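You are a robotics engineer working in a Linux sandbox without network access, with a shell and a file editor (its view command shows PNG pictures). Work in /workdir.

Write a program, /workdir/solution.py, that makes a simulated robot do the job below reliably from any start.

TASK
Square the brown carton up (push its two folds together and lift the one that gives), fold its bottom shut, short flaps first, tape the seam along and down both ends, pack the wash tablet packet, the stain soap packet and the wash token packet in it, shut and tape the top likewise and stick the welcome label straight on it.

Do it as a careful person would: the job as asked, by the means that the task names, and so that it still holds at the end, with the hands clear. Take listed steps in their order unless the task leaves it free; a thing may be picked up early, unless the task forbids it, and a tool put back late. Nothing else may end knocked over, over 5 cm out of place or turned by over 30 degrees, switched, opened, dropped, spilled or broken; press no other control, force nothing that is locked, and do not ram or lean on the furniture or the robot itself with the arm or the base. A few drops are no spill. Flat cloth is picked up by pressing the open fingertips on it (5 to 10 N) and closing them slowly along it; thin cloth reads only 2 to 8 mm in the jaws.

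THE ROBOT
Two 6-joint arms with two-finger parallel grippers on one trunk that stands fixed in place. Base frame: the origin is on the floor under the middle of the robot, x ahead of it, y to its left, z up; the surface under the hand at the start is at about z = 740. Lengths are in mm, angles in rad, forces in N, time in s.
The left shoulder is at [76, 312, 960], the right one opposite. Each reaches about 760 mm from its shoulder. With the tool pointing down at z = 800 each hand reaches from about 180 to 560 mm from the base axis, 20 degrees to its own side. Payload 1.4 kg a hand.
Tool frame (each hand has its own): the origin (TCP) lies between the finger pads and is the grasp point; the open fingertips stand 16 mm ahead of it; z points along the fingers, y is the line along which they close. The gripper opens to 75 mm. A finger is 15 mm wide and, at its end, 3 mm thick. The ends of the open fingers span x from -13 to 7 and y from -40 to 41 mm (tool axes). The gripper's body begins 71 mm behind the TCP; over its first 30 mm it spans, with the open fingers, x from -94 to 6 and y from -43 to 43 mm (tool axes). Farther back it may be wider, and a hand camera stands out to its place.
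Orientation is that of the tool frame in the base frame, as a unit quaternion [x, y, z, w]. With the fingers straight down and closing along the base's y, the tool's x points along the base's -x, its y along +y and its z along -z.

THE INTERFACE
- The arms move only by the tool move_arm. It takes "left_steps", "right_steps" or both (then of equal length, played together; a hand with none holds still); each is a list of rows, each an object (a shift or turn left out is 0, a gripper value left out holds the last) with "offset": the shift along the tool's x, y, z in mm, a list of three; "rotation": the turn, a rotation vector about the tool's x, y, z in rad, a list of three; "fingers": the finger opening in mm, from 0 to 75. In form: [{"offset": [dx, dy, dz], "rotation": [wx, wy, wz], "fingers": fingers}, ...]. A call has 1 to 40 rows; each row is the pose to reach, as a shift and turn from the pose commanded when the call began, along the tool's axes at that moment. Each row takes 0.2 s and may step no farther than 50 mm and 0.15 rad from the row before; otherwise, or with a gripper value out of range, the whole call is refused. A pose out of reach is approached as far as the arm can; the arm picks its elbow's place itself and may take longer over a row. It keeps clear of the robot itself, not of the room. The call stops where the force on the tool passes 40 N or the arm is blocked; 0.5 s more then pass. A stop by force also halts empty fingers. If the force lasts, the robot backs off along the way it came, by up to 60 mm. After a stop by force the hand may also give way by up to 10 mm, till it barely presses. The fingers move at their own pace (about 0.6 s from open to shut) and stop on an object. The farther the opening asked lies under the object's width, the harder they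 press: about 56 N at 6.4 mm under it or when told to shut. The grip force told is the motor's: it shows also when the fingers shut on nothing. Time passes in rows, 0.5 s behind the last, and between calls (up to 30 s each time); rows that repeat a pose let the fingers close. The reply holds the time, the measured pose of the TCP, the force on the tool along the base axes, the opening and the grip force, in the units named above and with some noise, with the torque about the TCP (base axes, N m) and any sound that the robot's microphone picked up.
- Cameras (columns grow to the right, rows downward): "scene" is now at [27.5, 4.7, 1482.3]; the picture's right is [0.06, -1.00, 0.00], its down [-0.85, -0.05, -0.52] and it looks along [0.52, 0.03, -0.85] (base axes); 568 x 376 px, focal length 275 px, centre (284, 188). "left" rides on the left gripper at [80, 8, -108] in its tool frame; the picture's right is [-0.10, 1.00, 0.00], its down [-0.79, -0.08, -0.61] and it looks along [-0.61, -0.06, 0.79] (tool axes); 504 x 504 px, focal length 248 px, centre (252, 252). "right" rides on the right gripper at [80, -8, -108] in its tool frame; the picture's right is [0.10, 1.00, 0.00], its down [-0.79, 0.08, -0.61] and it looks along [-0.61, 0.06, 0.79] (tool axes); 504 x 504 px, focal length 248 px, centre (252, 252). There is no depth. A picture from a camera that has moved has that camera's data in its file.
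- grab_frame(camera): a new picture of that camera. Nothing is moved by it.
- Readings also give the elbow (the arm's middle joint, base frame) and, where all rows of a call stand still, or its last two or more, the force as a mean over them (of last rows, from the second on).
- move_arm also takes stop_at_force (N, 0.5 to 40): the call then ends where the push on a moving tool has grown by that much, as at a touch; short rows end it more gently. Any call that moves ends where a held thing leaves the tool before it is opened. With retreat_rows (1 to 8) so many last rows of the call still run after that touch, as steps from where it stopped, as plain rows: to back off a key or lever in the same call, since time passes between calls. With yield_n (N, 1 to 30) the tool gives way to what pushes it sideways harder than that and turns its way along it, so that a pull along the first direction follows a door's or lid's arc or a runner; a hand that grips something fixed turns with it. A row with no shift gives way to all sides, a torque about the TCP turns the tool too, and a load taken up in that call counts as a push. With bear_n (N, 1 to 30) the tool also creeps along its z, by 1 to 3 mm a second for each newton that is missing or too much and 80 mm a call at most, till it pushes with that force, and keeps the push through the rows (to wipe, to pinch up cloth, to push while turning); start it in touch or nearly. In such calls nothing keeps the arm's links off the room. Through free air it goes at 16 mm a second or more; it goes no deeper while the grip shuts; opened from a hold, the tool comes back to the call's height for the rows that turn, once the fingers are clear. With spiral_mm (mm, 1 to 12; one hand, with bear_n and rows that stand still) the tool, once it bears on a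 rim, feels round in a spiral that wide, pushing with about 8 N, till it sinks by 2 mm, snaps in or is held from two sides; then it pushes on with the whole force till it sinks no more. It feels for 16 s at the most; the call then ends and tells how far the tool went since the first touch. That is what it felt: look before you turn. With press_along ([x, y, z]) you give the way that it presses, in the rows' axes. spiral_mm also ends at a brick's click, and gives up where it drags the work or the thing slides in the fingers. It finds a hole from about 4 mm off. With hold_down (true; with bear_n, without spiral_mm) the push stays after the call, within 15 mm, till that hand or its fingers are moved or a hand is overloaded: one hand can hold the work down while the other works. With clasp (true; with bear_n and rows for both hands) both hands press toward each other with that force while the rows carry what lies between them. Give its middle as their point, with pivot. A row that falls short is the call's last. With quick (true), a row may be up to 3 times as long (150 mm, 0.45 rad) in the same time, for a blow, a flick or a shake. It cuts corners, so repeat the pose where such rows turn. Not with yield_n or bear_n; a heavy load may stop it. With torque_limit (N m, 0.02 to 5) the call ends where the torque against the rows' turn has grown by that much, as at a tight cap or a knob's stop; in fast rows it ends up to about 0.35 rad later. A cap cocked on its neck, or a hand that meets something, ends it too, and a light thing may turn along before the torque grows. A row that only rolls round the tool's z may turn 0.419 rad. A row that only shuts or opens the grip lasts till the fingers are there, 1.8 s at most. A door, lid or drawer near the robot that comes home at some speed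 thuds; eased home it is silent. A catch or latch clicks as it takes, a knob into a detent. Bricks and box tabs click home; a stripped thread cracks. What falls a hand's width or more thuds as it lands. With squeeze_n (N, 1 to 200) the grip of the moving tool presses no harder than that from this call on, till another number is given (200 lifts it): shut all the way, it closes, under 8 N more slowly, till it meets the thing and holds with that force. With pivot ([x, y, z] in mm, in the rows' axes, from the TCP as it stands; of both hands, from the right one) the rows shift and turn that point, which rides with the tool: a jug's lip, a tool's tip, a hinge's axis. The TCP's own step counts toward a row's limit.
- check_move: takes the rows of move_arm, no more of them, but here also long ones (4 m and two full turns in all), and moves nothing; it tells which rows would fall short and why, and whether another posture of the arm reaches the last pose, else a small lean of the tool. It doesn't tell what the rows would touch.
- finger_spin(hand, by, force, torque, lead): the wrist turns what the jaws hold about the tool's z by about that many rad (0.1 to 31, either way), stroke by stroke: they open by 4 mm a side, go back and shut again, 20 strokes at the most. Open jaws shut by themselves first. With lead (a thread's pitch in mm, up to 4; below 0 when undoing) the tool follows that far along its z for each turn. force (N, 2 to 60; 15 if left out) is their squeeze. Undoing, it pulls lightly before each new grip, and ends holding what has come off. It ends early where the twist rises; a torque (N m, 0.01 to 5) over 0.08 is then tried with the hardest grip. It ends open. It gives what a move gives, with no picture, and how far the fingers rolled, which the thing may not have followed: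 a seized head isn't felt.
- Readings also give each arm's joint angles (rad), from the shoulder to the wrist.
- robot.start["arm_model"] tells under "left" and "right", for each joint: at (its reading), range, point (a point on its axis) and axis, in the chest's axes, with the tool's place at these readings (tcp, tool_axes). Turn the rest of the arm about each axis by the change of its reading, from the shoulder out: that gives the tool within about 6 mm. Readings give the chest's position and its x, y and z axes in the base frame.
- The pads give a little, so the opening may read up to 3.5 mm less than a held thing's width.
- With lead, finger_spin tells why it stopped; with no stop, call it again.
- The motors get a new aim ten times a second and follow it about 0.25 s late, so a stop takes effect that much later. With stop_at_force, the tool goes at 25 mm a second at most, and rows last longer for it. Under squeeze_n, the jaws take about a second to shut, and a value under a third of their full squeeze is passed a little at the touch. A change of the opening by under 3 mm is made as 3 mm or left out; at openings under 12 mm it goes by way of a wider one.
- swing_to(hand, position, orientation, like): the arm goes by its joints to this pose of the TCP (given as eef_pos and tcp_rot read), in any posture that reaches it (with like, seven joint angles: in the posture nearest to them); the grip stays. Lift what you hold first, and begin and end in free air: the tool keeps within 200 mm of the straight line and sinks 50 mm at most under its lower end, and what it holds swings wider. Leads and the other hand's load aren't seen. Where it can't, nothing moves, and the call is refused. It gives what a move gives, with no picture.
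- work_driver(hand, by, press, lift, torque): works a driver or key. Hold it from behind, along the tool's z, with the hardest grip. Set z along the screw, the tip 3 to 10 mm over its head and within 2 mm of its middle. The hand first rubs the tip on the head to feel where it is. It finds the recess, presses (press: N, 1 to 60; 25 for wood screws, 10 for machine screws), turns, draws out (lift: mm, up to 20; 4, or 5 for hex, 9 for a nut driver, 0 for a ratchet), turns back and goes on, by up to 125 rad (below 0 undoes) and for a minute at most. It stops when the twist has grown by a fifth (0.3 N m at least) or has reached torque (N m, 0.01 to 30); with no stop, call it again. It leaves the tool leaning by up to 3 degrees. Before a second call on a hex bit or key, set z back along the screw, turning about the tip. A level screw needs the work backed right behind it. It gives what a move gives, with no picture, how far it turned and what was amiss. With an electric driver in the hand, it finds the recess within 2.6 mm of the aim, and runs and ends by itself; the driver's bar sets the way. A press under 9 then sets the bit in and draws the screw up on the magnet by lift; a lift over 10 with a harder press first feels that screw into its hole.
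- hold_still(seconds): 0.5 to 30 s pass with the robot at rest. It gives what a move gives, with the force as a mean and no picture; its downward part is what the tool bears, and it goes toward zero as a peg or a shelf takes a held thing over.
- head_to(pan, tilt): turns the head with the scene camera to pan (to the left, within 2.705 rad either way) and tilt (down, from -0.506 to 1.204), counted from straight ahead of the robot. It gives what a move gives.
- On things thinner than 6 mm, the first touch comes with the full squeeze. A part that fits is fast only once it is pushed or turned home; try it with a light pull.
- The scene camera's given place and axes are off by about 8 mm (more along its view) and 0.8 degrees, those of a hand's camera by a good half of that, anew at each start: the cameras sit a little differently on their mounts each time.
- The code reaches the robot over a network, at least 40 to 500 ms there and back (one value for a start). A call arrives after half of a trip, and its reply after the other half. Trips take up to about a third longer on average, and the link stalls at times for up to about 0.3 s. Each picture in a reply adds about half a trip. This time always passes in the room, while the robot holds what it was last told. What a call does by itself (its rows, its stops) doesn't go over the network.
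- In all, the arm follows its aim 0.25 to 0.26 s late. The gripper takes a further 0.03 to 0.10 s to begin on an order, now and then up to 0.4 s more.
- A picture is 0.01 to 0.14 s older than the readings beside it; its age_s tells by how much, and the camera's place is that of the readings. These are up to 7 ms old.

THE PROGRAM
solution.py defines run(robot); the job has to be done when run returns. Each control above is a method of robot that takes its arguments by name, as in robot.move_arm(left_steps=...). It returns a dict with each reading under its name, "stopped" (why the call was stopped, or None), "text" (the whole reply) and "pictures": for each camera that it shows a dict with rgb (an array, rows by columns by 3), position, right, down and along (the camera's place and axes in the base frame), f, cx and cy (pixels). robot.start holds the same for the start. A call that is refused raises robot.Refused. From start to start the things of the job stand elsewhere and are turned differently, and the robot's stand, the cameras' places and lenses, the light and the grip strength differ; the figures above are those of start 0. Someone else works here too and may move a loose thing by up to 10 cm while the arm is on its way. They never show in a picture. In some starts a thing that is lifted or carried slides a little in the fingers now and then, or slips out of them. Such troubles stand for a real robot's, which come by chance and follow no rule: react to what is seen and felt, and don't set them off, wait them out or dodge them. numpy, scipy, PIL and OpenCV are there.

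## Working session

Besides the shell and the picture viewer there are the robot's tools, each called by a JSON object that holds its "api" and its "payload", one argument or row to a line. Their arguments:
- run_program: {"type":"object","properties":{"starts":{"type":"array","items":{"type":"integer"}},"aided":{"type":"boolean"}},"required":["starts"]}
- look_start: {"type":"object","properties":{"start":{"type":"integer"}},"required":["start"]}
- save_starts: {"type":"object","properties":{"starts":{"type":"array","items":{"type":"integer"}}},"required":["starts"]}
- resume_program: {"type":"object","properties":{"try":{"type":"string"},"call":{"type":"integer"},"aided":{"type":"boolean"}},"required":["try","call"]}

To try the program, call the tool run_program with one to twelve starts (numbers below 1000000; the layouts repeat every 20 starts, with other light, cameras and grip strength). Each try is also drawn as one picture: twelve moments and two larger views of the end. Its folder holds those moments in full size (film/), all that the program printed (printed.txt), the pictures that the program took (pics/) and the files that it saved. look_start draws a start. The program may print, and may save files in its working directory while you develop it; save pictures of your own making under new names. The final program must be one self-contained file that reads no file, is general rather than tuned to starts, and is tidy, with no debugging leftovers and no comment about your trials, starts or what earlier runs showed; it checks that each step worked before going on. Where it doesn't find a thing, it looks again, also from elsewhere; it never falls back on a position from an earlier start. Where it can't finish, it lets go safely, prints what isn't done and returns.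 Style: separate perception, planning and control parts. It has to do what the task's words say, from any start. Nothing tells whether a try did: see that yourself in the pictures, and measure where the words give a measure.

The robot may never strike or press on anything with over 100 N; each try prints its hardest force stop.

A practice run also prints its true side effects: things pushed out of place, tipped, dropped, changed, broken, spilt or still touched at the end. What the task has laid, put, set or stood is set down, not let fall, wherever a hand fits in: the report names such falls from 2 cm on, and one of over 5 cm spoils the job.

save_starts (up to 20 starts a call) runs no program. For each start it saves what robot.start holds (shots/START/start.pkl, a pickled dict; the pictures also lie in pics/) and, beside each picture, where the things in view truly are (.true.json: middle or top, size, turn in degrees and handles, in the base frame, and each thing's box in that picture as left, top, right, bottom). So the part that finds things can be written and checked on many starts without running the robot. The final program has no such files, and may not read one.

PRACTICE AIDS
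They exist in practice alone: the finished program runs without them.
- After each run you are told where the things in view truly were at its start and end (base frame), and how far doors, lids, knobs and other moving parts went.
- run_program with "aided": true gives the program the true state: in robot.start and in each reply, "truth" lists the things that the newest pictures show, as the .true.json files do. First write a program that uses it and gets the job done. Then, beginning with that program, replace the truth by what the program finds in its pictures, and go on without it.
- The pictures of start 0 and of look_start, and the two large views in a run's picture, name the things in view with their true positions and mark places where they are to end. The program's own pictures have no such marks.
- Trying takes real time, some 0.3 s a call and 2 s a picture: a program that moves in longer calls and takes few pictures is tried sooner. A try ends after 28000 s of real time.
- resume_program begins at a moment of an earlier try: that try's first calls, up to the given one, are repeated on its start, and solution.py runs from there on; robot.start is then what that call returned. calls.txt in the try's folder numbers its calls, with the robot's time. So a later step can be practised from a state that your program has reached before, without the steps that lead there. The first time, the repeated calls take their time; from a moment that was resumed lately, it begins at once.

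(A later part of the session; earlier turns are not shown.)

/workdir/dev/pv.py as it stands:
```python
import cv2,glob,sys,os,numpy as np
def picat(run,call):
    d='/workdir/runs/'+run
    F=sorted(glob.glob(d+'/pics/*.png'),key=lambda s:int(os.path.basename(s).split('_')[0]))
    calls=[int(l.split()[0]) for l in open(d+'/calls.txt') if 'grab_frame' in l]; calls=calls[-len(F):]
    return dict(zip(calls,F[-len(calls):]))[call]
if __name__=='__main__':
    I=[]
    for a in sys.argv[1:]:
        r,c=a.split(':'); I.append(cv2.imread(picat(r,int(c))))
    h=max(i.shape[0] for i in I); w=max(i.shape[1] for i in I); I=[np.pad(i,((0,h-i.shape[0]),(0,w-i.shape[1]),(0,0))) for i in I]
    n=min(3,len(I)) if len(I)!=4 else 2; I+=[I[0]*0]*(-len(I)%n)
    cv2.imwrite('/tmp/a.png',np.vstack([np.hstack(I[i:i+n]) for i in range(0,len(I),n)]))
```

```bash
cd /workdir/dev; cat base.py; cat t_pl2.py; cat extra.py | head -150; ls ../runs/109_start41 | head -80 | paste -s
```

```text
import glob,sys,pickle
exec(''.join(open(f).read() for f in sorted(glob.glob('/workdir/src/[a-y]_*.py')))+open('/workdir/dev/dbg.py').read()); DRY[0]=True
def draw(view,blocks,behind=(),k=1,col=(0,255,0),im=None):
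    if im is None: im=cv2.resize(view.raw[...,::-1],None,fx=k,fy=k,interpolation=cv2.INTER_CUBIC)
    o=Outline(view,view.pose,blocks,behind,2,spacing=4)
    for p,f in zip(o.pixels,o.free): cv2.circle(im,tuple(((p+.5)*k-.5).round().astype(int).tolist()),1 if k>1.5 else 0,col if f else (255,0,255),-1)
    return im
def mont(I,cols,f='/tmp/a.png'):
    h=max(i.shape[0] for i in I); w=max(i.shape[1] for i in I); I=[np.pad(i,((0,h-i.shape[0]),(0,w-i.shape[1]),(0,0))) for i in I]; I+=[I[0]*0]*(-len(I)%cols)
    cv2.imwrite(f,np.vstack([np.hstack(I[i:i+cols]) for i in range(0,len(I),cols)]))
def survey_data(st):
    d=pickle.load(open(sorted(glob.glob(f'/workdir/runs/*_start{st}/data.pkl'))[-1],'rb')); arms=[Arm('left'),Arm('right')]
    for a in arms: a.camera=d['mount'][a.name]
    d['truth']={**tdict(__import__('lay').truth(st).values()),**d['truth']}
    return d,arms
def views_of(d,arms,cam=np.eye(4)):
    V={'scene':[],'left':[],'right':[]}
    for s in d['shots']:
        for a in arms: a.q=s['q'][a.name]
        a=[a for a in arms if a.name==s['cam']]
        V[s['cam']].append(View(s['pic'],a[0].pose()@a[0].camera if a else told_pose(s['pic'])@cam,np.concatenate([a.hiding() for a in arms])))
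    return V
def true_blocks(t):
    T,W,_=carton_from_truth(t)
    return carton_blocks(T,W*DEG)+[Block(true_pose(v),v['size'],n) for n,v in t.items() if 'packet' in n]
import json
def pic(f):
    d=json.load(open(f.replace('.png','.json'))); d=d.get('camera',d) if isinstance(d.get('camera'),dict) else d
    return dict(d,rgb=cv2.imread(f)[...,::-1])
def view_of(job,f):
    c=job.control; p=pic(f); n=f.split('_')[-1][:-4]
    if n=='scene': return View(p,c.scene_camera,np.concatenate([a.hiding() for a in c.arms]))
    a=getattr(c,n); a.q=c.nominal[a].joints(told_pose(p)@inv(c.nominal[a].camera))
    return View(p,a.pose()@a.camera,np.concatenate([a.hiding() for a in c.arms]))
def ck_views(f):
    """job and the last views (scene, hands) taken with the arms as they stand at a checkpoint"""
    job=load_job(f,None)[0]; d=os.path.dirname(f); n=int(f.rsplit('_',1)[1][:-4]); c=job.control
    F=sorted(glob.glob(d+'/pics/*.png'),key=lambda s:int(os.path.basename(s).split('_')[0]))
    calls=[int(l.split()[0]) for l in open(d+'/calls.txt') if 'grab_frame' in l]; calls=calls[-len(F):]
    F=[p for p,k in zip(F[-len(calls):],calls) if k<=n]; i=max(k for k,p in enumerate(F) if 'scene' in p)
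    V=[view_of(job,p) for p in F[i:][::-1]][::-1]
    return job,V
from base import *
from pv import picat
import re
def one(run):
    d='/workdir/runs/'+run
    log=open(d+'/log.txt').read()
    cks=sorted(glob.glob(d+'/ck_*.pkl'),key=lambda f:int(f.rsplit('_',1)[1][:-4]))
    for part in log.split('STEP peel_label')[1:]:
        c=int(re.search(r'SEE #(\d+) label',part).group(1)) if 'label' in part[:400] else None
        calls=[int(l.split()[0]) for l in open(d+'/calls.txt') if 'grab_frame' in l]
        m=re.findall(r'#(\d+) t\d+ r \[([^\]]*)\] lag \[([^\]]*)\] F \[([^\]]*)\] w ([\d.]+)',part)
        k=next((i for i,x in enumerate(m) if float(x[4])<20),None)
        if k is None: continue
        shut=int(m[k][0]); pc=max(x for x in calls if x<shut)
        f=[f for f in cks if int(f.rsplit('_',1)[1][:-4])<pc][-1]
        job=load_job(f,None)[0]; a=job.right
        v=view_of(job,picat(run,pc)); L=sighted(v,FEEDER,job.scene.poses[LABEL])
        if L is None: print(run,'none'); continue
        tip=np.array(m[k-1][1].split(),float); H=moved_to(a.pose()@TIP,tip)
        rel=inv(L)@H; sl=np.degrees(np.arcsin(-rel[2,2]))
        x,y,z=place(rel); y+=57
        k2=max(i for i in range(k,min(k+3,len(m))) if float(m[i][4])<10 and abs(float(m[i][1].split()[2])-tip[2])<30)
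        r2=carry(inv(L),np.array(m[k2][1].split(),float))+[0,57,0]
        print(run,pc,'slope %.0f bite %.1f z %.1f -> %.1f %.1f hinge %.1f'%(sl,y,z,r2[1],r2[2],r2[1]+r2[2]/np.tan(sl*DEG)),'w',m[k2][4],'F',m[k2][3]); continue
        print(run,pc,'slope %.0f bite %.1f z %.1f cross %.1f'%(sl,y,z,y-z*np.tan(sl*DEG)),'| w',[x[4] for x in m[k:k+2]],'F',m[k][3],m[k+1][3])
for r in sys.argv[1:]:
    try: one(r)
    except Exception as e: print(r,'ERR',repr(e))

def peek(job,arm,target,frm,dist=250):
    """look at a point of the carton (lane frame) from about a direction"""
    lane=facing_ahead(job.scene.poses[job.carton])@job.carton.middle()@LANE; t=carry(lane,target); d=lane[:3,:3]@unit(frm)
    q=np.random.default_rng(1).uniform(JOINT_LOW+.15,JOINT_HIGH-.15,(150000,6)); q[:,0]=np.random.default_rng(2).uniform(-1,1.5,len(q)); q=q[joint_margin(q)>.12]
    E=arm.pose(q)@view_axis(arm); s=t-place(E); r=np.linalg.norm(s,axis=1); s=unit(s)
    c=np.arccos(np.clip(-s@d,-1,1))+np.abs(r-dist)/400+3*np.maximum(0,np.arccos((s*E[:,:3,2]).sum(1))-.3)
    o=np.argsort(c)[:600]; o=o[clearance(arm.balls(q[o]),job.scene.blocks(),arm.other.hiding())>35]
    log('peek',c[o[0]],r[o[0]],-s[o[0]]@lane[:3,:3])
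    job.control.travel(arm,arm.pose(q[o[0]])); job.control.view(arm)
def ends(job):
    job.eyes.stand_back(rest_pose); job.control.view()
    for t,f in(([110,0,-20],[.5,-.8,.5]),([-110,0,-20],[-.5,-.8,.4])):
        try: peek(job,job.left,t,f)
        except Trouble as e: log('peek',e)
def ends2(job):
    job.eyes.stand_back(rest_pose); job.control.view()
    for a,t,f in((job.right,[-110,0,-40],[-.6,.8,.5]),(job.right,[-110,0,-40],[-.8,.2,.8]),(job.left,[110,0,-40],[.6,-.7,.4])):
        try: peek(job,a,t,f,220)
        except Trouble as e: log('peek',e)
calls.txt	ck_1-find_49.pkl	ck_10-pack_519.pkl	ck_11-fold_621.pkl	ck_12-tape_712.pkl	ck_13-put_728.pkl	ck_2-make_78.pkl	ck_3-square_129.pkl	ck_4-stand_151.pkl	ck_5-fold_273.pkl	ck_6-tape_377.pkl	ck_7-turn_434.pkl	ck_8-pack_474.pkl	ck_9-pack_496.pkl	ck_fetch_gun_297.pkl	ck_fetch_gun_631.pkl	ck_fold_long_flap_243.pkl	ck_fold_long_flap_272.pkl	ck_fold_long_flap_589.pkl	ck_fold_long_flap_620.pkl	ck_fold_short_flaps_198.pkl	ck_fold_short_flaps_544.pkl	ck_peel_label_770.pkl	ck_shift_shut_397.pkl	ck_shift_shut_413.pkl	ck_shift_shut_745.pkl	ck_shift_shut_746.pkl	ck_shift_shut_747.pkl	ck_shift_shut_748.pkl	ck_shift_shut_749.pkl	ck_slide_flat_91.pkl	ck_true_up_173.pkl	ck_turn_by_flap_215.pkl	ck_turn_by_flap_449.pkl	ck_turn_by_flap_561.pkl	film	film.png	log.txt	pics	printed.txt	solution.py
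```

```bash
cd /workdir/dev; cat ../src/h_planning.py; cat ../src/r_job.py
```

```text
# ======================================================================================================================
# Planning
# ======================================================================================================================


HOPELESS = -1.8        # moves are marked from 1 (easy) down; at this mark one is not tried


class Scene:
    """Where the table and the things are, as last seen."""

    def __init__(self):
        self.table, self.poses = None, {}
        self.unseen = [Block(shift(600, 0, 780), (800, 1400, 80)), Block(shift(800, 100, 870), (460, 700, 280))] + self.sides(-480, 460)

    @staticmethod
    def sides(right, left):
        """Nothing is known of the room beside the table, so the arms keep out of it."""
        return [Block(shift(0, y, 1000), (700, 200, 2000), "room") for y in (right - 190, left + 190)]

    def blocks(self, without=()):
        """All that the arms must keep off, but for some things or the table."""
        things = [b for thing, pose in self.poses.items() if thing not in without for b in thing.blocks(pose)]
        return things + self.unseen + [b.grown(8) for b in ROBOT_BLOCKS] + ([] if "table" in without else [TABLE_BLOCK])

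    def outlines(self, without=()):
        return [b for thing, pose in self.poses.items() if thing not in without for b in thing.outline(pose)]


def clearance(balls, blocks, other=None):
    """Least distance from each set of balls to the blocks and to the other balls."""
    least = np.full(balls.shape[:-2], 200.0)
    low, high = balls[..., :3].reshape(-1, 3).min(0) - 100, balls[..., :3].reshape(-1, 3).max(0) + 100
    for block in blocks:
        corners = block.corners()
        if (corners.max(0) > low).all() and (corners.min(0) < high).all():
            least = np.minimum(least, (block.distance(balls[..., :3]) - balls[..., 3]).min(-1))
    if other is not None:
        least = np.minimum(least, ball_gap(balls, other))
    return least


def ball_gap(a, b, enough=90.0):
    """Least distance from each set of balls in a to the balls b, as far as it is less than enough."""
    gaps = np.full(a.shape[:-1], enough + a[..., 3].max())
    for radius in np.unique(b[:, 3]):
        centres = KDTree(b[b[:, 3] == radius, :3], balanced_tree=False)
        gaps = np.minimum(gaps, centres.query(a[..., :3], distance_upper_bound=gaps.max() + radius)[0] - radius)
    return (gaps - a[..., 3]).min(-1)


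def orientations(axis, cone, step=10 * DEG, rolls=24):
    """Tool orientations whose z lies within a cone round an axis, and the angle of each from that axis."""
    base = frame(np.zeros(3), axis, EX if abs(unit(axis)[0]) < 0.9 else EY)
    found, tilts = [], []
    for tilt in np.arange(0, cone + 1e-6, step):
        for way in np.linspace(0, 2 * np.pi, max(1, int(2 * np.pi * np.sin(tilt) / step)), endpoint=False):
            found.append(base @ turn((np.cos(way), np.sin(way), 0), tilt) @ turn(EZ, np.arange(rolls) * 2 * np.pi / rolls))
            tilts += [tilt] * rolls
    return np.concatenate(found), np.array(tilts)


class Move:
    """The paths (ways x poses, in the frame of the work) by which a hand can do its part in a step, each with a cost."""

    def __init__(self, arm, paths, cost=0.0, opening=0.0, load=NOTHING, room=15.0, meanwhile=None, push=0.0):
        self.arm, self.paths, self.room = arm, np.reshape(paths, (-1,) + np.shape(paths)[-3:]), room
        self.opening = opening
        self.push = push                # the force with which the hand presses down at the path's end
        self.meanwhile = meanwhile      # a move of the other hand, with one way, that this one has to leave room for
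        self.cost = np.broadcast_to(cost, np.shape(paths)[:-3]).ravel()
        self.hand, self.bare = arm.hand_balls(opening, load), arm.hand_balls(opening, NOTHING)
        self.stout = np.r_[self.bare[:, 3] > 0, np.zeros(len(load), bool)]      # all but fingers and load

    def within(self, T):
        """The same move, for a frame in which its own frame is T."""
        move = copy.copy(self)
        move.paths, move.meanwhile = T @ self.paths, self.meanwhile and self.meanwhile.within(T)
        return move

    def balls(self, path):
        return self.arm.balls(self.arm.joints(path), self.hand).reshape(-1, 4)

    def claimed(self, work):
        """The balls of its first way, with the margin that the robot keeps between its own arms."""
        q = self.arm.joints(work @ self.paths[0])
        return np.concatenate([self.arm.balls(q, self.hand), self.arm.balls(q, self.bare) + [0, 0, 0, 42]], 1).reshape(-1, 4)

    def clear_of(self, blocks, least=3.0):
        """Drop the ways on which the hand, but for its fingertips, meets blocks that go with the work."""
        body = self.hand[(self.hand[:, 2] < -10) & (self.hand[:, 2] > -200)]
        keep = clearance(carry_balls(self.paths, body), blocks).min(1) > least
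        self.paths, self.cost = self.paths[keep], self.cost[keep]
        return self

    def ease(self, work):
        """Postures for a place of the work (or for many), and a mark up to 1 for each way by its reach and cost."""
        q = self.arm.joints(work[..., None, None, :, :] @ self.paths)
        margin = np.where(np.abs(np.diff(q, axis=-2)).max((-1, -2), initial=0) > 1.6, -1, joint_margin(q).min(-1))
        return q, np.minimum(margin / 0.3, 1) - self.cost - 3 * (margin < 0.02)

    def best(self, work, blocks, other=None, beat=-np.inf):
        """Mark and number of the best way, with clearance taken into account; ways that can't beat a mark are skipped."""
        q, bound = self.ease(work)
        other = self.meanwhile.claimed(work) if self.meanwhile else other
        order, found = np.argsort(-bound), (-np.inf, 0)
        for i in range(0, len(order), 8):
            batch = order[i:i + 8]
            if max(found[0], beat) >= bound[batch[0]]:
                break
            found = max(found, *zip(bound[batch] + self.crowded(q[batch], blocks, other), batch))
        return found

    def crowded(self, q, blocks, other=None):
        """What some ways, given by their postures, lose for want of room. The robot also checks the posture that it is told."""
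        if self.push:
            q = np.concatenate([q, q[:, -1:] + self.arm.strain(q[:, -1:], -self.push * EZ, place(TIP))], 1)
        balls = self.arm.balls(q, self.hand)
        stout = np.r_[self.stout, np.ones(balls.shape[-2] - len(self.stout), bool)]
        gap = np.minimum(clearance(balls, blocks, other), (balls[..., 2] - balls[..., 3])[..., stout].min(-1) - TABLE + 4).min(1)
        return crowding(gap, self.room)

    def also_at(self, work, blocks):
        """Charge each way with how hard it is at another place of the work."""
        q, marks = self.ease(work)
        self.cost = (1 - marks - self.crowded(q, blocks)) / 2
        self.cost[self.cost > 1] = np.inf
        return self

    def path(self, work, blocks, other=None):
        mark, way = self.best(work, blocks, other, HOPELESS)
        if mark <= HOPELESS:
            raise Trouble("the %s hand has no posture for the step" % self.arm.name)
        return work @ self.paths[way]


def crowding(gap, room):
    """What a mark loses by too small a clearance."""
    return -1.5 * np.clip(1 - gap / room, 0, 3) ** 2 - 2 * (gap < 0)


def best_station(stations, cost, moves, blocks, getting_there=None):
    """Of many places for the work, the one where the hardest of some moves is easiest. Returns its mark and number.

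    The likeliest places are also marked by `getting_there`.
    """
    bound = -np.asarray(cost, float) + 1
    for move in moves:
        hopeful = np.flatnonzero(bound > HOPELESS)
        for some in np.array_split(hopeful, 1 + len(hopeful) * move.paths[..., 0, 0].size // 100000) if len(hopeful) else []:
            bound[some] = np.minimum(bound[some], move.ease(stations[some])[1].max(-1) - cost[some])
    found, tried = (HOPELESS, 0), 0
    for i in np.argsort(-bound):
        mark = bound[i]
        for move in moves:
            if mark > found[0] + 0.01:
                mark = min(mark, move.best(stations[i], blocks, None, found[0] + cost[i])[0] - cost[i])
        if getting_there and mark > found[0] + 0.01:
            mark, tried = min(mark, getting_there(stations[i]) - cost[i]), tried + 1
        found = (mark, i) if mark > found[0] + 0.01 else found
        if tried > (40 if found[0] <= HOPELESS else 12):
            break
    return found


def route(arm, start, goal, hand, blocks, other, room=22.0):
    """Postures from start to goal between which straight joint moves keep clear."""
    ends = arm.balls(np.array([start, goal]), hand)
    end_gaps = clearance(ends, blocks, other)
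    least_bend = min(FOREARM_BEND + 0.55, start[2], goal[2]) - 0.01

    def free(a, b):
        q = np.linspace(a, b, int(np.abs(b - a).max() / 0.035) + 2)
        balls = arm.balls(q, hand)
        away = np.linalg.norm(balls[:, None, :, :3] - ends[..., :3], axis=-1).max(-1)
        need = np.minimum(room, (np.minimum(end_gaps, room) - 3 + 0.12 * away).min(1))
        return (clearance(balls, blocks, other) >= need).all() and (q[:, 2] > least_bend).all()

    def shortened(way):
        kept, i = [way[0]], 0
        while i < len(way) - 1:
            i = next(j for j in range(len(way) - 1, i, -1) if j == i + 1 or free(way[i], way[j]))
            kept.append(way[i])
        return kept

    def escapes(q):
        T = arm.pose(q)
        tries = [shift(0, 0, up) @ T @ shift(0, 0, -back) for up, back in
                 ((60, 0), (0, 50), (60, 50), (130, 0), (130, 70), (220, 60), (0, 120))]
        return [e for e in arm.joints(np.array(tries)) if joint_margin(e) > 0.02 and free(q, e)]

    if free(start, goal):
        return [start, goal]
    trees = [[[q]] + [[q, e] for e in escapes(q)] for q in (start, goal)]
    for a, b in sorted(itertools.product(*trees), key=lambda ab: np.abs(np.diff(ab[0] + ab[1][::-1], axis=0)).sum()):
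        if free(a[-1], b[-1]):
            return shortened(a + b[::-1])
    rng = np.random.default_rng(0)
    for n in range(500):
        grow, meet = trees[n % 2], trees[1 - n % 2]
        aim = np.clip(start + (goal - start) * rng.random() + rng.normal(size=6) * (0.25 + n / 800) - [0, 0.15, 0.1, 0, 0, 0],
                      JOINT_LOW + 0.1, JOINT_HIGH - 0.1)
        near = min(grow, key=lambda way: np.linalg.norm(way[-1] - aim))
        aim = near[-1] + (aim - near[-1]) * min(1, 0.6 / np.linalg.norm(aim - near[-1]))
        if free(near[-1], aim):
            grow.append(near + [aim])
            far = min(meet, key=lambda way: np.linalg.norm(way[-1] - aim))
            if free(aim, far[-1]):
                way = grow[-1] + far[::-1]
                return shortened(way[::-1] if n % 2 else way)
    raise Trouble("the %s arm finds no free way" % arm.name)


def slide_route(thing, start, goal, blocks, table, room=12.0):
    """Poses along which a thing slides over the table from start to goal, bent round what is in the way."""
    half = np.linspace(0, 1, 7)
    bends = np.array([shift(dx, dy, 0) @ blend(start, goal, u) for u in (0.5, 0, 1)
                      for dx in (0, -40, 40, -90, 90) for dy in (0, -40, 40, -100, 100, -180, 180)])
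    routes = np.array([np.r_[blend(start, bend, half), blend(bend, goal, half[1:])] for bend in bends])
    gaps = clearance(carry_balls(routes, thing.balls()), blocks)
    lack = np.maximum(np.minimum(room, gaps[:, [0, -1]].min(1, keepdims=True)) - gaps, 0).max(1)
    lack += np.maximum(min(40, inside(table, place(start))) - inside(table, place(routes)), 0).max(1)
    steps, turns = gap_between(routes[:, :-1], routes[:, 1:])
    return routes[np.argmin(np.hypot(steps, 100 * turns).sum(1) + 40 * lack + np.linspace(0, 1, len(routes)))]


def rest_pose(arm):
    """Where a hand waits: beside the work and out of the scene camera's way."""
    return arm.pose(np.array([-0.35, -0.15, 1.55, 1.0, np.pi / 2, -0.1]) - arm.zero)


def watch_pose(arm):
    """Where a hand's camera sees the work from the side."""
    return arm.pose(np.array([-0.46, -0.22, 1.95, 1.3, 0.74, -1.1]) - arm.zero)


def view_axis(arm):
    """The middle of that part of a hand's picture which the fingers leave free, as a frame in the tool frame."""
    return arm.camera @ turn(EX, 22 * DEG)


def survey_postures(arm, scene, count=10):
    """Postures that differ as much as they can while the hand's camera looks at the table's middle."""
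    q = np.random.default_rng(1).uniform([-0.3, -0.6, 0.9, -1.0, 0.6, -1.8], [1.3, 1.0, 2.4, 1.35, 2.55, 1.8], (6000, 6))
    eyes = arm.pose(q) @ view_axis(arm)
    sight = np.array([500, 50 * arm.side, TABLE]) - place(eyes)
    far = np.linalg.norm(sight, axis=1)
    q = q[(np.sum(sight * eyes[:, :3, 2], 1) > 0.93 * far) & (far > 230) & (far < 480) & (-sight[:, 2] > 0.45 * far)]
    q = q[clearance(arm.balls(q), scene.blocks(), arm.other.balls()) > 65]
    picked = [q[np.linalg.norm(q - q.mean(0), axis=1).argmin()]]
    while len(picked) < count:
        picked.append(q[np.linalg.norm(q[:, None] - picked, axis=-1).min(1).argmax()])
    return sorted(picked, key=lambda posture: -posture[5] * arm.side)


# ======================================================================================================================
# The job
# ======================================================================================================================


class Worker:
    """What all steps share: the scene, the arms, the eyes, and ways of getting hands to a thing."""

    def __init__(self, robot):
        self.scene, self.carton = Scene(), Carton()
        self.control = Control(robot, self.scene)
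        self.eyes = Eyes(self.control, self.carton)
        self.left, self.right = self.arms = self.control.arms
        self.stations = None
        self.taken_from = {}        # for each thing, the poses from which it has been picked up

    def around(self, *things):
        """The blocks to keep off while working on some things."""
        return self.scene.blocks(things + ("table",))

    def span(self):
        """How far the two hands' fingertips are from each other."""
        return np.linalg.norm(self.left.tip() - self.right.tip())

    def ways(self, moves, work, *things):
        return {move.arm: move.path(work, self.around(*things)) for move in moves}

    def mark(self, moves, work, *things):
        return min(move.best(work, self.around(*things), None, HOPELESS)[0] for move in moves)

    def low_route(self, thing, goal):
        """The way of a small thing to a goal: just over the table or, if packets are in the way, just over them."""
        scene, start = self.scene, self.scene.poses[thing]
        low = (thing, self.carton) if self.carton.flat() else (thing,)
        way = shift(0, 0, 14) @ slide_route(thing, start, goal, self.around(*low), scene.table, 20)
        if clearance(carry_balls(way[1:-1], thing.balls()), self.around(*low)).min() < 5:
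            way = shift(0, 0, 48) @ slide_route(thing, start, goal, self.around(*low, *PACKETS), scene.table, 20)
        return np.r_[start[None], way, goal[None]]

    def go_to_start(self, paths, opening):
        """Bring hands to where their paths begin; a hand that is in the way goes to rest first."""
        control = self.control
        for arm, path in paths.items():
            needed = arm.balls(arm.joints(path if arm.other not in paths else path[:1])).reshape(-1, 4)
            if ball_gap(needed, arm.other.balls()) < 40:
                control.travel(arm.other, rest_pose(arm.other))
            control.travel(arm, path[0], opening[arm] if isinstance(opening, dict) else opening)

    def take(self, arm, thing, pose):
        """Close a hand on a packet or the gun at a tool pose."""
        control = self.control
        control.follow({arm: pose}, 10)
        control.settle({arm: pose})
        control.grip([arm], 0, squeeze_n=thing.squeeze)
        if not -7 < arm.width - thing.width < 5:
            control.grip([arm], OPEN)
            control.lift([arm], 60)
            self.eyes.locate(thing)
            raise Trouble("the %s was missed" % thing.name)
        self.taken_from.setdefault(thing, []).append(self.scene.poses.pop(thing))
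        meant, reached = inv(self.taken_from[thing][-1]) @ np.array([pose, arm.pose()])
        arm.holding, arm.grip = thing, moved_to(meant, [reached[0, 3], meant[1, 3], reached[2, 3]])     # the jaws centre it

    def set_down(self, arm, goal, opening):
        """Lower what a hand holds from just above a pose until it stands, and let go."""
        control, thing, pose = self.control, arm.holding, goal @ arm.grip
        control.settle({arm: shift(0, 0, 12) @ pose}, 3)
        control.follow({arm: shift(0, 0, -12) @ control.aim(arm)}, 5)
        if arm.emptied():
            raise Trouble("the %s has slipped out of the hand" % thing.name)
        arm.holding, self.scene.poses[thing] = None, goal
        control.follow({arm: arm.pressing(pose, -EZ)}, 5)
        control.grip([arm], opening)

    def put_back(self, arm):
        """Lay what a hand holds down where it was picked up."""
        control, thing = self.control, arm.holding
        spot = self.taken_from[thing][-1]
        control.travel(arm, shift(0, 0, 70) @ spot @ arm.grip, step=25)
        control.follow({arm: shift(0, 0, 12) @ spot @ arm.grip}, 10)
        self.set_down(arm, spot, thing.opening)
        control.lift([arm], 70)
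        self.eyes.confirm(thing, [arm])

    def carrying_mark(self, arm, thing, spot):
        """How easy it is for a hand to take a packet or the gun to a spot."""
        if gap_between(spot, self.scene.poses[thing])[0] == 0:
            return 1.0
        return self.mark([carrying_move(arm, thing, self.low_route(thing, spot))], HERE, thing)

    def carry_low(self, arm, thing, spot):
        """Take a packet or the gun to a spot, hardly lifting it."""
        def plan(pose):
            return self.ways([carrying_move(arm, thing, self.low_route(thing, spot))], HERE, thing)

        path = self.approach(thing, plan, thing.opening)[arm]
        self.take(arm, thing, path[1])
        self.control.follow({arm: np.r_[path[2:-2], [shift(0, 0, 14) @ spot @ arm.grip]]}, 15)
        self.set_down(arm, spot, thing.opening)
        self.control.lift([arm], 60)

    def approach(self, thing, plan, opening=0.0):
        """Go to the start of the paths that plan(pose of the thing) gives, and see that the thing is still there."""
        for _ in range(4):
            pose = self.scene.poses[thing]
            paths = plan(pose)
            self.go_to_start(paths, opening)
            if not self.eyes.glance(thing, paths):
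                self.eyes.locate(thing)
            elif np.less(gap_between(pose, self.scene.poses[thing]), (10, 0.09)).all():
                return {arm: self.scene.poses[thing] @ inv(pose) @ path for arm, path in paths.items()}
        raise Trouble("the %s does not stay where it is seen" % thing.name)


def part(paths, which):
    return {arm: path[which] for arm, path in paths.items()}


def dragging(arm, path, load):
    """Commands that press the fingertips down along a path and overcome the friction of what they drag."""
    ahead = unit(np.gradient(place(path @ TIP), axis=0) + 1e-6)
    return np.r_[arm.pressing(path[:1], -load * EZ), arm.pressing(path, load * (0.5 * ahead - EZ))]
```

```bash
cd /workdir/dev; cat ../src/i_moves.py; cat ../src/g_checks.py
```

```text
# ======================================================================================================================
# Planning: the hands' paths in each step
#
# They are given in a frame of the work whose x points away from the robot and whose z points up.
# ======================================================================================================================

PACKING_DEPTH = 17.0
ACROSS = turn(EZ, np.pi / 2)        # that frame, from the frame of a carton whose seam runs from left to right
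GROUND = Block(shift(0, 0, -50), (2000, 2000, 100))


def grid(*axes):
    """All combinations of some lists of numbers, as one column (ways x 1) for each list."""
    return [column.reshape(-1, 1) for column in np.meshgrid(*[np.asarray(a, float) for a in axes], indexing="ij")]


def reaching(arm, x, y, z, lean=0.0, pitch=0.0, roll=0.0):
    """Tool poses with the fingertips at x, z and y toward the hand's own side.

    The hand leans out to that side and back toward the robot, and rolls about its fingers; angles are in degrees.
    """
    return (shift(x, arm.side * np.asarray(y), z) @ turn(EY, -np.asarray(pitch) * DEG) @ turn(EX, -arm.side * np.asarray(lean) * DEG)
            @ DOWN @ turn(EZ, arm.side * np.asarray(roll) * DEG) @ inv(TIP))


def hovering(paths, first=60.0, last=None):
    """Paths that begin, and may end, some way above."""
    ends = [shift(0, 0, last) @ paths[..., -1:, :, :]] if last else []
    return np.concatenate([shift(0, 0, first) @ paths[..., :1, :, :], paths] + ends, -3)


def packet_grips(packet, tilts, leans=(0,), alongs=(0,), depth=22.0):
    """Ways of holding a packet by its long sides, in its own frame, and their costs."""
    tilt, lean, along, flip = (column[:, 0] for column in grid(tilts, leans, alongs, [0, 180]))
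    tips = shift(along, 0, packet.size[2] / 2 - depth) @ turn(EY, -tilt * DEG) @ turn(EX, lean * DEG)
    return turn(EZ, flip * DEG) @ tips @ DOWN @ inv(TIP), np.abs(tilt - tilts[0]) / 150 + np.abs(lean) / 40


def gun_grip(slant, backward):
    """The tool in the gun's frame. Only a hand that holds the gun backward can lead it through the stroke."""
    return frame([-50, -16, -6], np.array([np.sin(slant * DEG), 0, -np.cos(slant * DEG)]), EX if backward else -EX)


def carrying_move(arm, thing, route):
    """Take a packet or the gun and carry it just above the table along a route."""
    if thing is GUN:
        slants = np.array([15, 0, 30, 45, -15])
        grips, cost = np.array([gun_grip(slant, False) for slant in slants]), np.abs(slants - 10) / 150
    else:
        grips, cost = packet_grips(thing, [0, -15, 15, -30, 30, -45, 45], [0, -10, 10])
    return Move(arm, hovering(route @ grips[:, None], 60, 60), cost, thing.opening, room=10)


def picking_move(arm, packet):
    """Take a packet from straight above, high up, so that the fingers will find room beside the others in the carton."""
    grips, cost = packet_grips(packet, [0], depth=PACKING_DEPTH)
    return Move(arm, hovering(grips[:, None], 70), cost, packet.opening, room=10)


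def packing_move(arm, packet):
    """Lower a packet into the carton, whose seam runs from left to right.

    The hand fits only in the middle, and the short flaps will sweep the ends. So the first packet is pushed to the near
    wall afterwards, the second goes beyond it with the hand leaning, and the small one goes on the second.
    """
    x, under, pitch = {TABLETS: (0, 0, 0), SOAP: (27, 0, 15), TOKENS: (22, SOAP.size[2], 9)}[packet]
    low = FLOOR + under + packet.size[2] - PACKING_DEPTH + packet.width / 2 * np.sin(pitch * DEG)
    early = grid([0, 10, 20])[0] * [1, 0.3, 0, 0]
    z = np.array([LONG_HINGE + FLAP + 32, LONG_HINGE + 10, low + 30, low])
    paths = reaching(arm, x * np.array([0.7, 0.7, 0.9, 1]), 0, z, early, pitch + early / 2, 90)
    return Move(arm, paths, early[:, 0] / 100, packet.width + 9).within(ACROSS)


def stowing_move(arm):
    """Push the first packet, with shut fingers, from the middle of the carton to its near wall."""
    above = TABLETS.size[2] + 14
    x, z, pitch = np.array([[0, above, 0], [48, above, 15], [48, 17, 15], [-14, 17, 4], [0, 22, 4]]).T
    return Move(arm, reaching(arm, x, 0, FLOOR + z, 0, pitch, 90)[None]).within(ACROSS)


def dragging_move(arm, packet, route):
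    """Press on a packet that is too far to grip, near its trailing edge so that it does not tip, and draw it along a route."""
    back = unit(place(route[0]) - place(route[-1]))
    edge = np.min((packet.size[:2] / 2 - 5) / (np.abs(back @ route[0][:3, :2]) + 1e-6))
    hands, tilts = orientations(-EZ, 70 * DEG)
    spots = shift(place(route) + np.array([edge, edge / 2, 0])[:, None, None, None] * back + packet.size[2] / 2 * EZ)
    return Move(arm, hovering(spots @ hands[:, None] @ inv(TIP), 40, 40), tilts / 2 + [[0], [0.8], [1.1]], room=8)


def flat_sliding_moves(arms, route):
    """Both hands press on the flat carton, far apart, and slide it along a route; one pair of moves for each pair of spots."""
    pairs, middle = [], inv(route[len(route) // 2])
    for spot, back in itertools.product([(150, 0), (140, 85), (140, -85), (0, 100), (70, 100), (-70, 100)], (0, 50, -50)):
        spots = np.array([spot + (0,), np.negative(spot + (0,))]) - back * middle[:3, 0] + [0, 0, 10]
        spots = spots[np.argsort(-spots @ middle[:3, 1])]
        if (np.abs(spots[:, :2]) < [165, 108]).all() and (spots[0] - spots[1]) @ middle[:3, 1] > 150:
            pitch, lean = grid([-5, 10, 25, 40], [0, 15, 30])
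            pairs.append([Move(arm, hovering(shift(carry(route, spot)) @ reaching(arm, 0, 0, 0, lean, pitch), 50, 50),
                               (np.abs(pitch - 5) + lean)[:, 0] / 200 + (170 - np.linalg.norm(spots[0] - spots[1]) / 2) / 100)
                          for arm, spot in zip(arms, spots)])
    return pairs


def squaring_angles(corner):
    """The angles (rad) between the walls through which the carton is taken; it springs back from the last to about square."""
    angles = np.array([15, 30, 45, 60, 75, 90, 103, 115, 126]) * DEG
    return np.r_[corner, angles[angles > corner + 7 * DEG]]


def squaring_moves(arms, corner=2 * DEG):
    """The hands touch the table beside the carton; then the left one bars one fold, and the right one takes the other round."""
    a, half = np.r_[corner, squaring_angles(corner)], (LONG + SHORT * np.cos(corner)) / 2
    pitch, x = grid([0, 10, 20], [0, -20])
    lean, cost = np.interp(np.r_[0, a], [45 * DEG, 105 * DEG], [40, 55]), (pitch / 100 - x / 200)[:, 0]
    apart = np.r_[16, 16, 2 + 0 * a[1:]]
    barring = half + apart, 0 * lean
    rising = LONG - half + apart + np.r_[SHORT, SHORT * np.cos(a) + 3 * np.sin(a)], np.r_[0, (SHORT + 2) * np.sin(a) - 2]
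    return [Move(arm, hovering(reaching(arm, x, y, z, lean, pitch)), cost).within(ACROSS) for arm, (y, z) in zip(arms, (barring, rising))]


TIPPING = np.array([0, 0, 10, 20, 30, 45, 60, 75, 90]) * DEG


def tipped(tube, start, goal):
    """Poses of the lying tube while it tips over its far edge and is brought to a goal."""
    reach, height = LONG_HINGE + FLAP, place(tube.middle())[2]
    rolled = shift(0, reach, 0) @ turn(EX, -TIPPING) @ shift(0, -reach, 0)
    home = np.clip(TIPPING / (45 * DEG) - 1, 0, 1)
    return blend(start, goal @ shift(0, -reach - height, 0), home) @ shift(0, 0, 4 * np.sin(np.pi * home)) @ rolled


def tipping_move(arm, tube, poses):
    """Take the near upper flap of the lying tube between the jaws and carry it through those poses.

    The hand comes down on it at a slope, and keeps that slope until the rising flap lies along its fingers.
    """
    x, tilt, roll, slope = grid([-50, -25, 0, 25, 50], np.arange(-50, 51, 10), [0, 180], [20, 30, 45])
    corner = tube.shape[0]
    flap = poses @ shift(SHORT / 2 * np.cos(corner) + x, 11 - LONG_HINGE - FLAP, 1.5 * BOARD + SHORT * np.sin(corner))
    hands = flap @ turn(EX, np.pi / 2 - np.maximum(slope * DEG - TIPPING, 0)) @ turn(EY, tilt * DEG) @ DOWN @ turn(EZ, roll * DEG)
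    paths = hands @ shift(0, 0, np.r_[-55, np.full(len(TIPPING) - 1, -5)])
    paths = np.concatenate([paths, shift(0, 0, 55) @ paths[:, -1:]], 1)
    return Move(arm, paths, (np.abs(x) / 200 + 0.5 * (1 - np.cos(tilt * DEG)) + (slope - 20) / 80)[:, 0], 44)


class Clasp:
    """Holding the carton between both hands, by the walls that face left and right, and taking it from start to goal.

    On the way it may spin about the line between the hands, its near side going up; that line then goes through its
    centre of gravity, which lies toward the open flaps.
    """

    def __init__(self, carton, start, goal, spin=0.0):
        quarter = turn(EZ, -np.round(yaw_of(start if spin else blend(start, goal, 0.5)) / (np.pi / 2)) * np.pi / 2)
        half = (LONG if abs(quarter[0, 1]) > 0.5 else SHORT) / 2 + BOARD
        axis = carry(inv(quarter), place(carton.middle())) + carry(turn(EY, -spin), (14 if spin else 20) * EZ)
        u = np.r_[0, np.linspace(0, 1, 3 + int(abs(spin) / 0.4)), 1]
        balls = carry_balls(turn(EY, spin * u) @ shift(-axis) @ inv(quarter), carton.balls())
        lift = -balls[..., 2].min(1)
        lift[1:-1] = np.minimum(lift[1:-1] + 55, lift.max() + 24) if spin else lift[1:-1] + 6
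        axes = blend(start, goal, u) @ quarter @ shift(axis[0] * (1 - u), 0, lift)
        order = np.r_[0, 0, np.arange(len(u)), -1, -1]
        self.axes = shift(0, 0, np.r_[45, np.zeros(len(u) + 2), 45]) @ axes[order]
        self.apart, self.spins = half + np.r_[36, 26, 0 * u, 26, 36], spin * u[order]
        self.swept = np.concatenate([carry_balls(T, b) for T, b in zip(axes, balls)])

    def paths(self, arm, roll, tilt, toward):
        """A hand's paths, by its roll, its tilt off the wall's normal and the way of that tilt (degrees; 0 is up)."""
        slant = turn(EY, -toward * DEG) @ turn(EX, arm.side * tilt * DEG) @ turn(EY, toward * DEG)
        hands = slant @ turn(EY, roll * DEG + self.spins) @ turn(EX, -arm.side * np.pi / 2) @ DOWN @ inv(TIP)
        return self.axes @ shift(0, arm.side * self.apart, 0) @ hands

    def holding_move(self, arm):
        """Shut fingertips hold on a wall if they meet it nearly square."""
        roll, tilt, toward = grid(np.arange(-180, 180, 15), [11, 7, 14], [-30, 0, 30, 60, 90])
        return Move(arm, self.paths(arm, roll, tilt, toward), 0.25 * (tilt[:, 0] > 11), room=10)

    def shoving_move(self, arm):
        """Slanting fingertips slip on a wall, but two of them, far apart, can push it and turn it."""
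        tilt, toward = grid([50, 40, 60, 30, 70], [0, 15, 30, 45, -15])
        return Move(arm, self.paths(arm, 90 - toward, tilt, toward), 0.75 + (np.abs(tilt - 50) + np.abs(toward))[:, 0] / 300, OPEN, room=10)


def truing_moves(arms, route, corners):
    """Each hand holds an upright short flap by its edge; along a route they turn the end walls through some angles."""
    tilt, = grid(np.arange(-40, 41, 10))
    grips = turn(EZ, np.pi / 2 - corners) @ turn(EY, tilt * DEG) @ DOWN
    edges = [route @ ACROSS @ shift(0, arm.side * (LONG + BOARD) / 2, ON_FLAPS + SHORT_HINGE + FLAP - 10) for arm in arms]
    return [Move(arm, hovering(edge @ grips, 55, 55), 0.5 * (1 - np.cos(tilt[:, 0] * DEG)), 40) for arm, edge in zip(arms, edges)]


def short_flap_moves(arms):
    """One open finger of each hand pushes a short flap in and down; then the jaws can press it against its wall."""
    inset, z = np.array([[-55, 75], [-50, 56], [-22, 54], [0, 46], [13, 26], [18, 0], [18, -28]]).T
    pitch, = grid([0, 6])
    return [Move(arm, reaching(arm, -42 + pitch / 2, LONG / 2 - inset, SHORT_HINGE + z, 0, pitch), pitch[:, 0] / 20, 60).within(ACROSS)
            for arm in arms]


def flap_carrying_move(arm, carton, route):
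    """Hold an upright long flap by its edge and take the carton along a route."""
    side, x, tilt, roll = (column[:, 0] for column in grid([-1, 1], [0, -30, 30], np.arange(-50, 51, 10), [0, 180]))
    grips = shift(x, side * (SHORT + BOARD) / 2, LONG_HINGE + FLAP - 10) @ turn(EY, tilt * DEG) @ DOWN @ turn(EZ, roll * DEG)
    paths = hovering(route @ carton.middle() @ grips[:, None], 55, 55)
    return Move(arm, paths, 0.5 * (1 - np.cos(tilt * DEG)) + np.abs(x) / 300, 40)


def long_flap_moves(arm):
    """With the seam pointing away from the robot: one hand bends its long flap deep in, the other backs the far wall."""
    y, z, lean = np.array([[60, 55, 5], [16, 50, 5], [-25, 44, 10], [-44, 25, 15], [-51, 0, 20]]).T
    half = (SHORT + BOARD) / 2
    pitch, more = grid([5, 15, 25], [0, 8])
    push = Move(arm, reaching(arm, 0, half + y, LONG_HINGE + z, lean + more, pitch, 90), (np.abs(pitch - 15) + more)[:, 0] / 100)
    pitch, lean = grid([0, 10, 20, 30], [50, 40])
    back = reaching(arm.other, 0, half + 3 + np.array([28, 0]), LONG_HINGE - 12, lean, pitch)
    return [push, Move(arm.other, back, (np.abs(pitch - 10) + 50 - lean)[:, 0] / 100)]


# The lane of the tape has its origin on the middle of the seam and its x along the stroke, toward the robot.
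LANE = shift(0, 0, LONG_HINGE + 2) @ turn(EZ, np.pi)
END = LONG / 2 + BOARD + ROLLER_RADIUS      # the roller's middle when it lies on an end wall
ROLLING_FORCE, HOLDING_FORCE = 6.0, 20.0    # tape sticks from about 4 N on; the carton must not slide under that
START_DEPTH, CUT_DEPTH = 33.0, 42.0         # how far down the ends the roller goes; the tape reaches a little farther
STROKE = np.array([[-END - 25, 22, 92], [-END, -START_DEPTH, 95], [-END, 0, 90], [-100, 12, 88], [-40, 12, 62], [50, 12, 46], [112, 12, 40],
                   [END + 9, -16, 38], [END, -CUT_DEPTH, 38], [END, -CUT_DEPTH, 54], [END + 30, -38, 54]])    # along, up, slope of the handle


def wielding_move(arm):
    """Take the gun in the grip for taping."""
    return Move(arm, hovering(gun_grip(0, True)[None, None], 70), 0.0, GUN.opening, room=10)


def gun_in_lane(along, up, slope):
    """The gun with its roller at a place of the lane and its handle rising ahead at a slope (degrees)."""
    upright = frame(np.zeros(3), EY, -EX)
    return shift(along, 0, up) @ turn(EY, -np.asarray(slope) * DEG) @ upright @ shift(-ROLLER)


def on_top(along):
    """The gun's place in the lane when its roller is so far along the top."""
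    return along, ROLLER_RADIUS, np.interp(along, *STROKE[3:7, [0, 2]].T)


def taping_moves(arms):
    """The right hand's stroke, and the left hand's holds meanwhile: astride the seam, beside it and behind the gun."""
    top, (left, right), grip = LANE[2, 3], arms, gun_grip(0, True)
    stroke, over_top, down_end = (Move(right, LANE @ gun_in_lane(*np.transpose(places))[None] @ grip, 0.0, 22, carry_balls(inv(grip), GUN.hull()))
                                  for places in (STROKE, [on_top(along) for along in range(-90, 111, 40)], STROKE[-5:]))
    pitch, = grid([18, 12, 25])
    astride = Move(left, reaching(left, -50, 0, top + np.array([75, 0]), 0, pitch), np.abs(pitch[:, 0] - 18) / 100, 60)
    pitch, lean = grid([0, 15, 30], [40, 50])
    beside = Move(left, reaching(left, 0, 60, top + np.array([40, 0]), lean, pitch), (np.abs(pitch - 15) + lean - 40)[:, 0] / 200,
                  meanwhile=over_top, push=12)
    x, y, pitch, lean, roll = grid([0, 30], [8, 30], [0, 15, 30], [0, 15, 30], [-90, -45, 0, 45, 90])
    behind = Move(left, reaching(left, x, y, top + np.array([40, 0]), lean, pitch, roll), (y / 2 + pitch + lean + np.abs(roll) / 5)[:, 0] / 150,
                  room=18, meanwhile=down_end, push=HOLDING_FORCE)
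    return [stroke, astride, beside, behind]


BITE, DROOP = 16.0, 14.0        # how much of the label goes between the fingers, and by how many degrees the rest hangs down
STIFF_END = 37.0                # a pinched label bends no nearer to its end than this
ROLLS, LABEL_OPENING = (90, -90), 40.0


def label_pinch(y, z, slope, roll):
    """The tool in the label's frame: it points along the label, down at a slope (degrees), with one finger over the other."""
    return shift(0, y, z) @ ACROSS @ turn(EY, (slope - 90) * DEG) @ DOWN @ turn(EZ, roll * DEG) @ inv(TIP)


def peeling_move(arm, roll):
    """Get the jaws round the end of the label that hangs over its feeder, lift that end until it lies along them, and draw it off."""
    slope, = grid(np.arange(15, 56, 5))
    end, free = -LABEL.size[1] / 2, STIFF_END - BITE
    around = label_pinch(end + BITE, -1, slope, roll)
    shut = label_pinch(end + STIFF_END - free * np.cos(slope * DEG), free * np.sin(slope * DEG), slope, roll)
    paths = np.concatenate([around @ shift(0, 0, -45), around, shut, shift(0, [-5, -20], [45, 130]) @ shut], 1)
    return Move(arm, paths, (slope[:, 0] - 15) / 80, LABEL_OPENING, room=8)


# Where the label may go, in the carton's own frame: along the seam, on one half of the top.
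LABEL_SPOTS = np.array([turn(EZ, end) @ shift(0, side * 33, LONG_HINGE + 2) @ inv(ACROSS) for end in (0, np.pi) for side in (1, -1)])


def laying_move(arm, roll):
    """Set the label's free end down and swing the hand round that end until all of it lies; then draw the finger from under it."""
    slope, = grid([33, 40, 48])
    free, angle = LABEL.size[1] - BITE, ((slope + DROOP) * np.array([1, 1, 0.75, 0.5, 0.25, 0, 0])) * DEG
    y, z = LABEL.size[1] / 2 - free * np.cos(angle) - [0, 0, 0, 1, 2, 3, 36], free * np.sin(angle) + [30, 2, 2, 3, 4, 5, 18]
    return Move(arm, label_pinch(y, z, slope, roll), (slope[:, 0] - 33) / 60, 12, room=2)


def dabbing_move(arm, spots):
    """Press shut fingers on some spots of the label."""
    hands, tilts = orientations(-EZ, 40 * DEG, rolls=12)
    return Move(arm, hovering(shift(np.array(spots, float)) @ hands[:, None] @ inv(TIP), 45, 45), tilts / 2, room=10)


def pinning_move(arm):
    """Press the label down from its free end up to the fingers that hold it."""
    return dabbing_move(arm, [(0, 35, 0), (0, 12, 0), (0, -10, 0)])


def letting_go(arm, path):
    """The room that a hand needs at the end of its path with the label."""
    balls = np.concatenate(arm.balls(arm.joints(path[5:])))
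    balls[:, 3] += np.where(balls[:, 3] > 0, 25, 5)
    return balls


def crosswise_moves(arms, stance):
    """All that is done while the seam runs from left to right."""
    return short_flap_moves(arms) + [packing_move(arms[0], packet) for packet in PACKETS if stance == "on bottom"]


def closing_moves(arms):
    return taping_moves(arms) + long_flap_moves(arms[0]) + long_flap_moves(arms[1])


# ======================================================================================================================
# Perception: telling whether a step has worked
# ======================================================================================================================


def colour_share(views, points, colours, behind=()):
    """The greatest share of some points that has one of some colours, in any view that shows a good part of them."""
    found = [view.sample(coloured(view, colours), view.project(points))[view.shows(points, behind)] for view in views]
    return max((shown.mean() for shown in found if len(shown) > len(points) / 3), default=0.0)


def gone(view, thing, pose, behind):
    """Whether bare table shows where a thing should be."""
    drawn = silhouette(view, thing.outline(pose)) & open_to_view(view, behind)
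    return drawn.sum() > 40 and coloured(view, ["table"])[drawn].mean() > 0.4


def likeliest(views, shapes, table, behind, last):
    """Of some shapes that the carton may have, the one that fits the views best, and its pose."""
    fits = {shape: fit for shape in shapes if (fit := find(views, shape, table, behind, last))}
    if not fits:
        raise Trouble("the carton is not to be found")
    shape = max(fits, key=lambda shape: fits[shape][2])
    shape.reshape(fits[shape][1])
    return shape, fits[shape][0]


def open_tube(views, table, behind, last):
    """Shape and pose of the tube, which lies or stands; when it stands, its other corner is the one that counts."""
    shapes = Carton("lying", 70), Carton("on flaps", 104), Carton("on flaps", 118)
    for shape in shapes:
        shape.expect(corner=(shape.shape[0] / DEG, 10), long=(0, 4), short=(0, 4))
    return likeliest(views, shapes, table, behind, facing_right(last))


def short_flaps_in(view, middle):
    """Whether both short flaps lie level, bright against the dark gap between them. `middle` has its y away from the camera."""
    def brightness(xs):
        points = carry(middle, [(x, y, SHORT_HINGE) for x in xs for y in (12, 22, 32, 42)])
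        return np.median(view.sample(view.tones, view.project(points))[:, 0])

    return all(brightness(end * np.array([50, 58, 66])) - brightness(end * np.array([8, 14, 20])) > 0.25 for end in (1, -1))


def long_flap_fold(views, carton, pose, flap, behind):
    """The angle by which a long flap of the standing carton is folded in, judged by where its rim shows best."""
    def support(angle):
        blocks = carton.outline(pose, (angle - carton.shape[flap]) * np.eye(5)[flap])
        own = blocks.pop(3 * flap - 2)
        rims = [Outline(view, view.pose, [own], blocks + behind, 3) for view in views]
        return sum((rim.likely.max(1) - 0.25) @ (rim.local[:, 2] > -0.4) for rim in rims)

    return max(np.arange(-12, 93, 4) * DEG, key=support)


def seam_taped(views, middle):
    """Whether tape lies on both long flaps all along the seam."""
    return all(colour_share(views, carry(middle, [(x, y, LONG_HINGE + 2) for x in np.linspace(-95, 95, 20)]), ["tape"]) > 0.8 for y in (-8, 8))


def half_shut(views, table, behind, last):
    """Shape and pose of the carton with one taped end: on its open flaps, on an end wall or on its bottom."""
    on_flaps, on_end, on_bottom = shapes = Carton("on flaps", 90, 90), Carton("on end", 90, 90), Carton("on bottom", 90)
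    on_bottom.expect(corner=(90, 4), long=(0, 4), short=(0, 4))
    shape, pose = likeliest(views, shapes, table, behind, facing_ahead(last))
    if shape is not on_end:
        shape = on_flaps if seam_taped(views, pose @ on_flaps.middle()) else on_bottom
    return shape, pose


def shows_inside(view, packet, middle):
    """Whether a packet's colour shows through the mouth of the open carton."""
    mouth = silhouette(view, [Block(middle @ shift(0, 0, SHORT_HINGE), (LONG, SHORT, 1))])
    return np.sum(mouth & coloured(view, [packet.colours[0] + " in the carton"])) > 60
```

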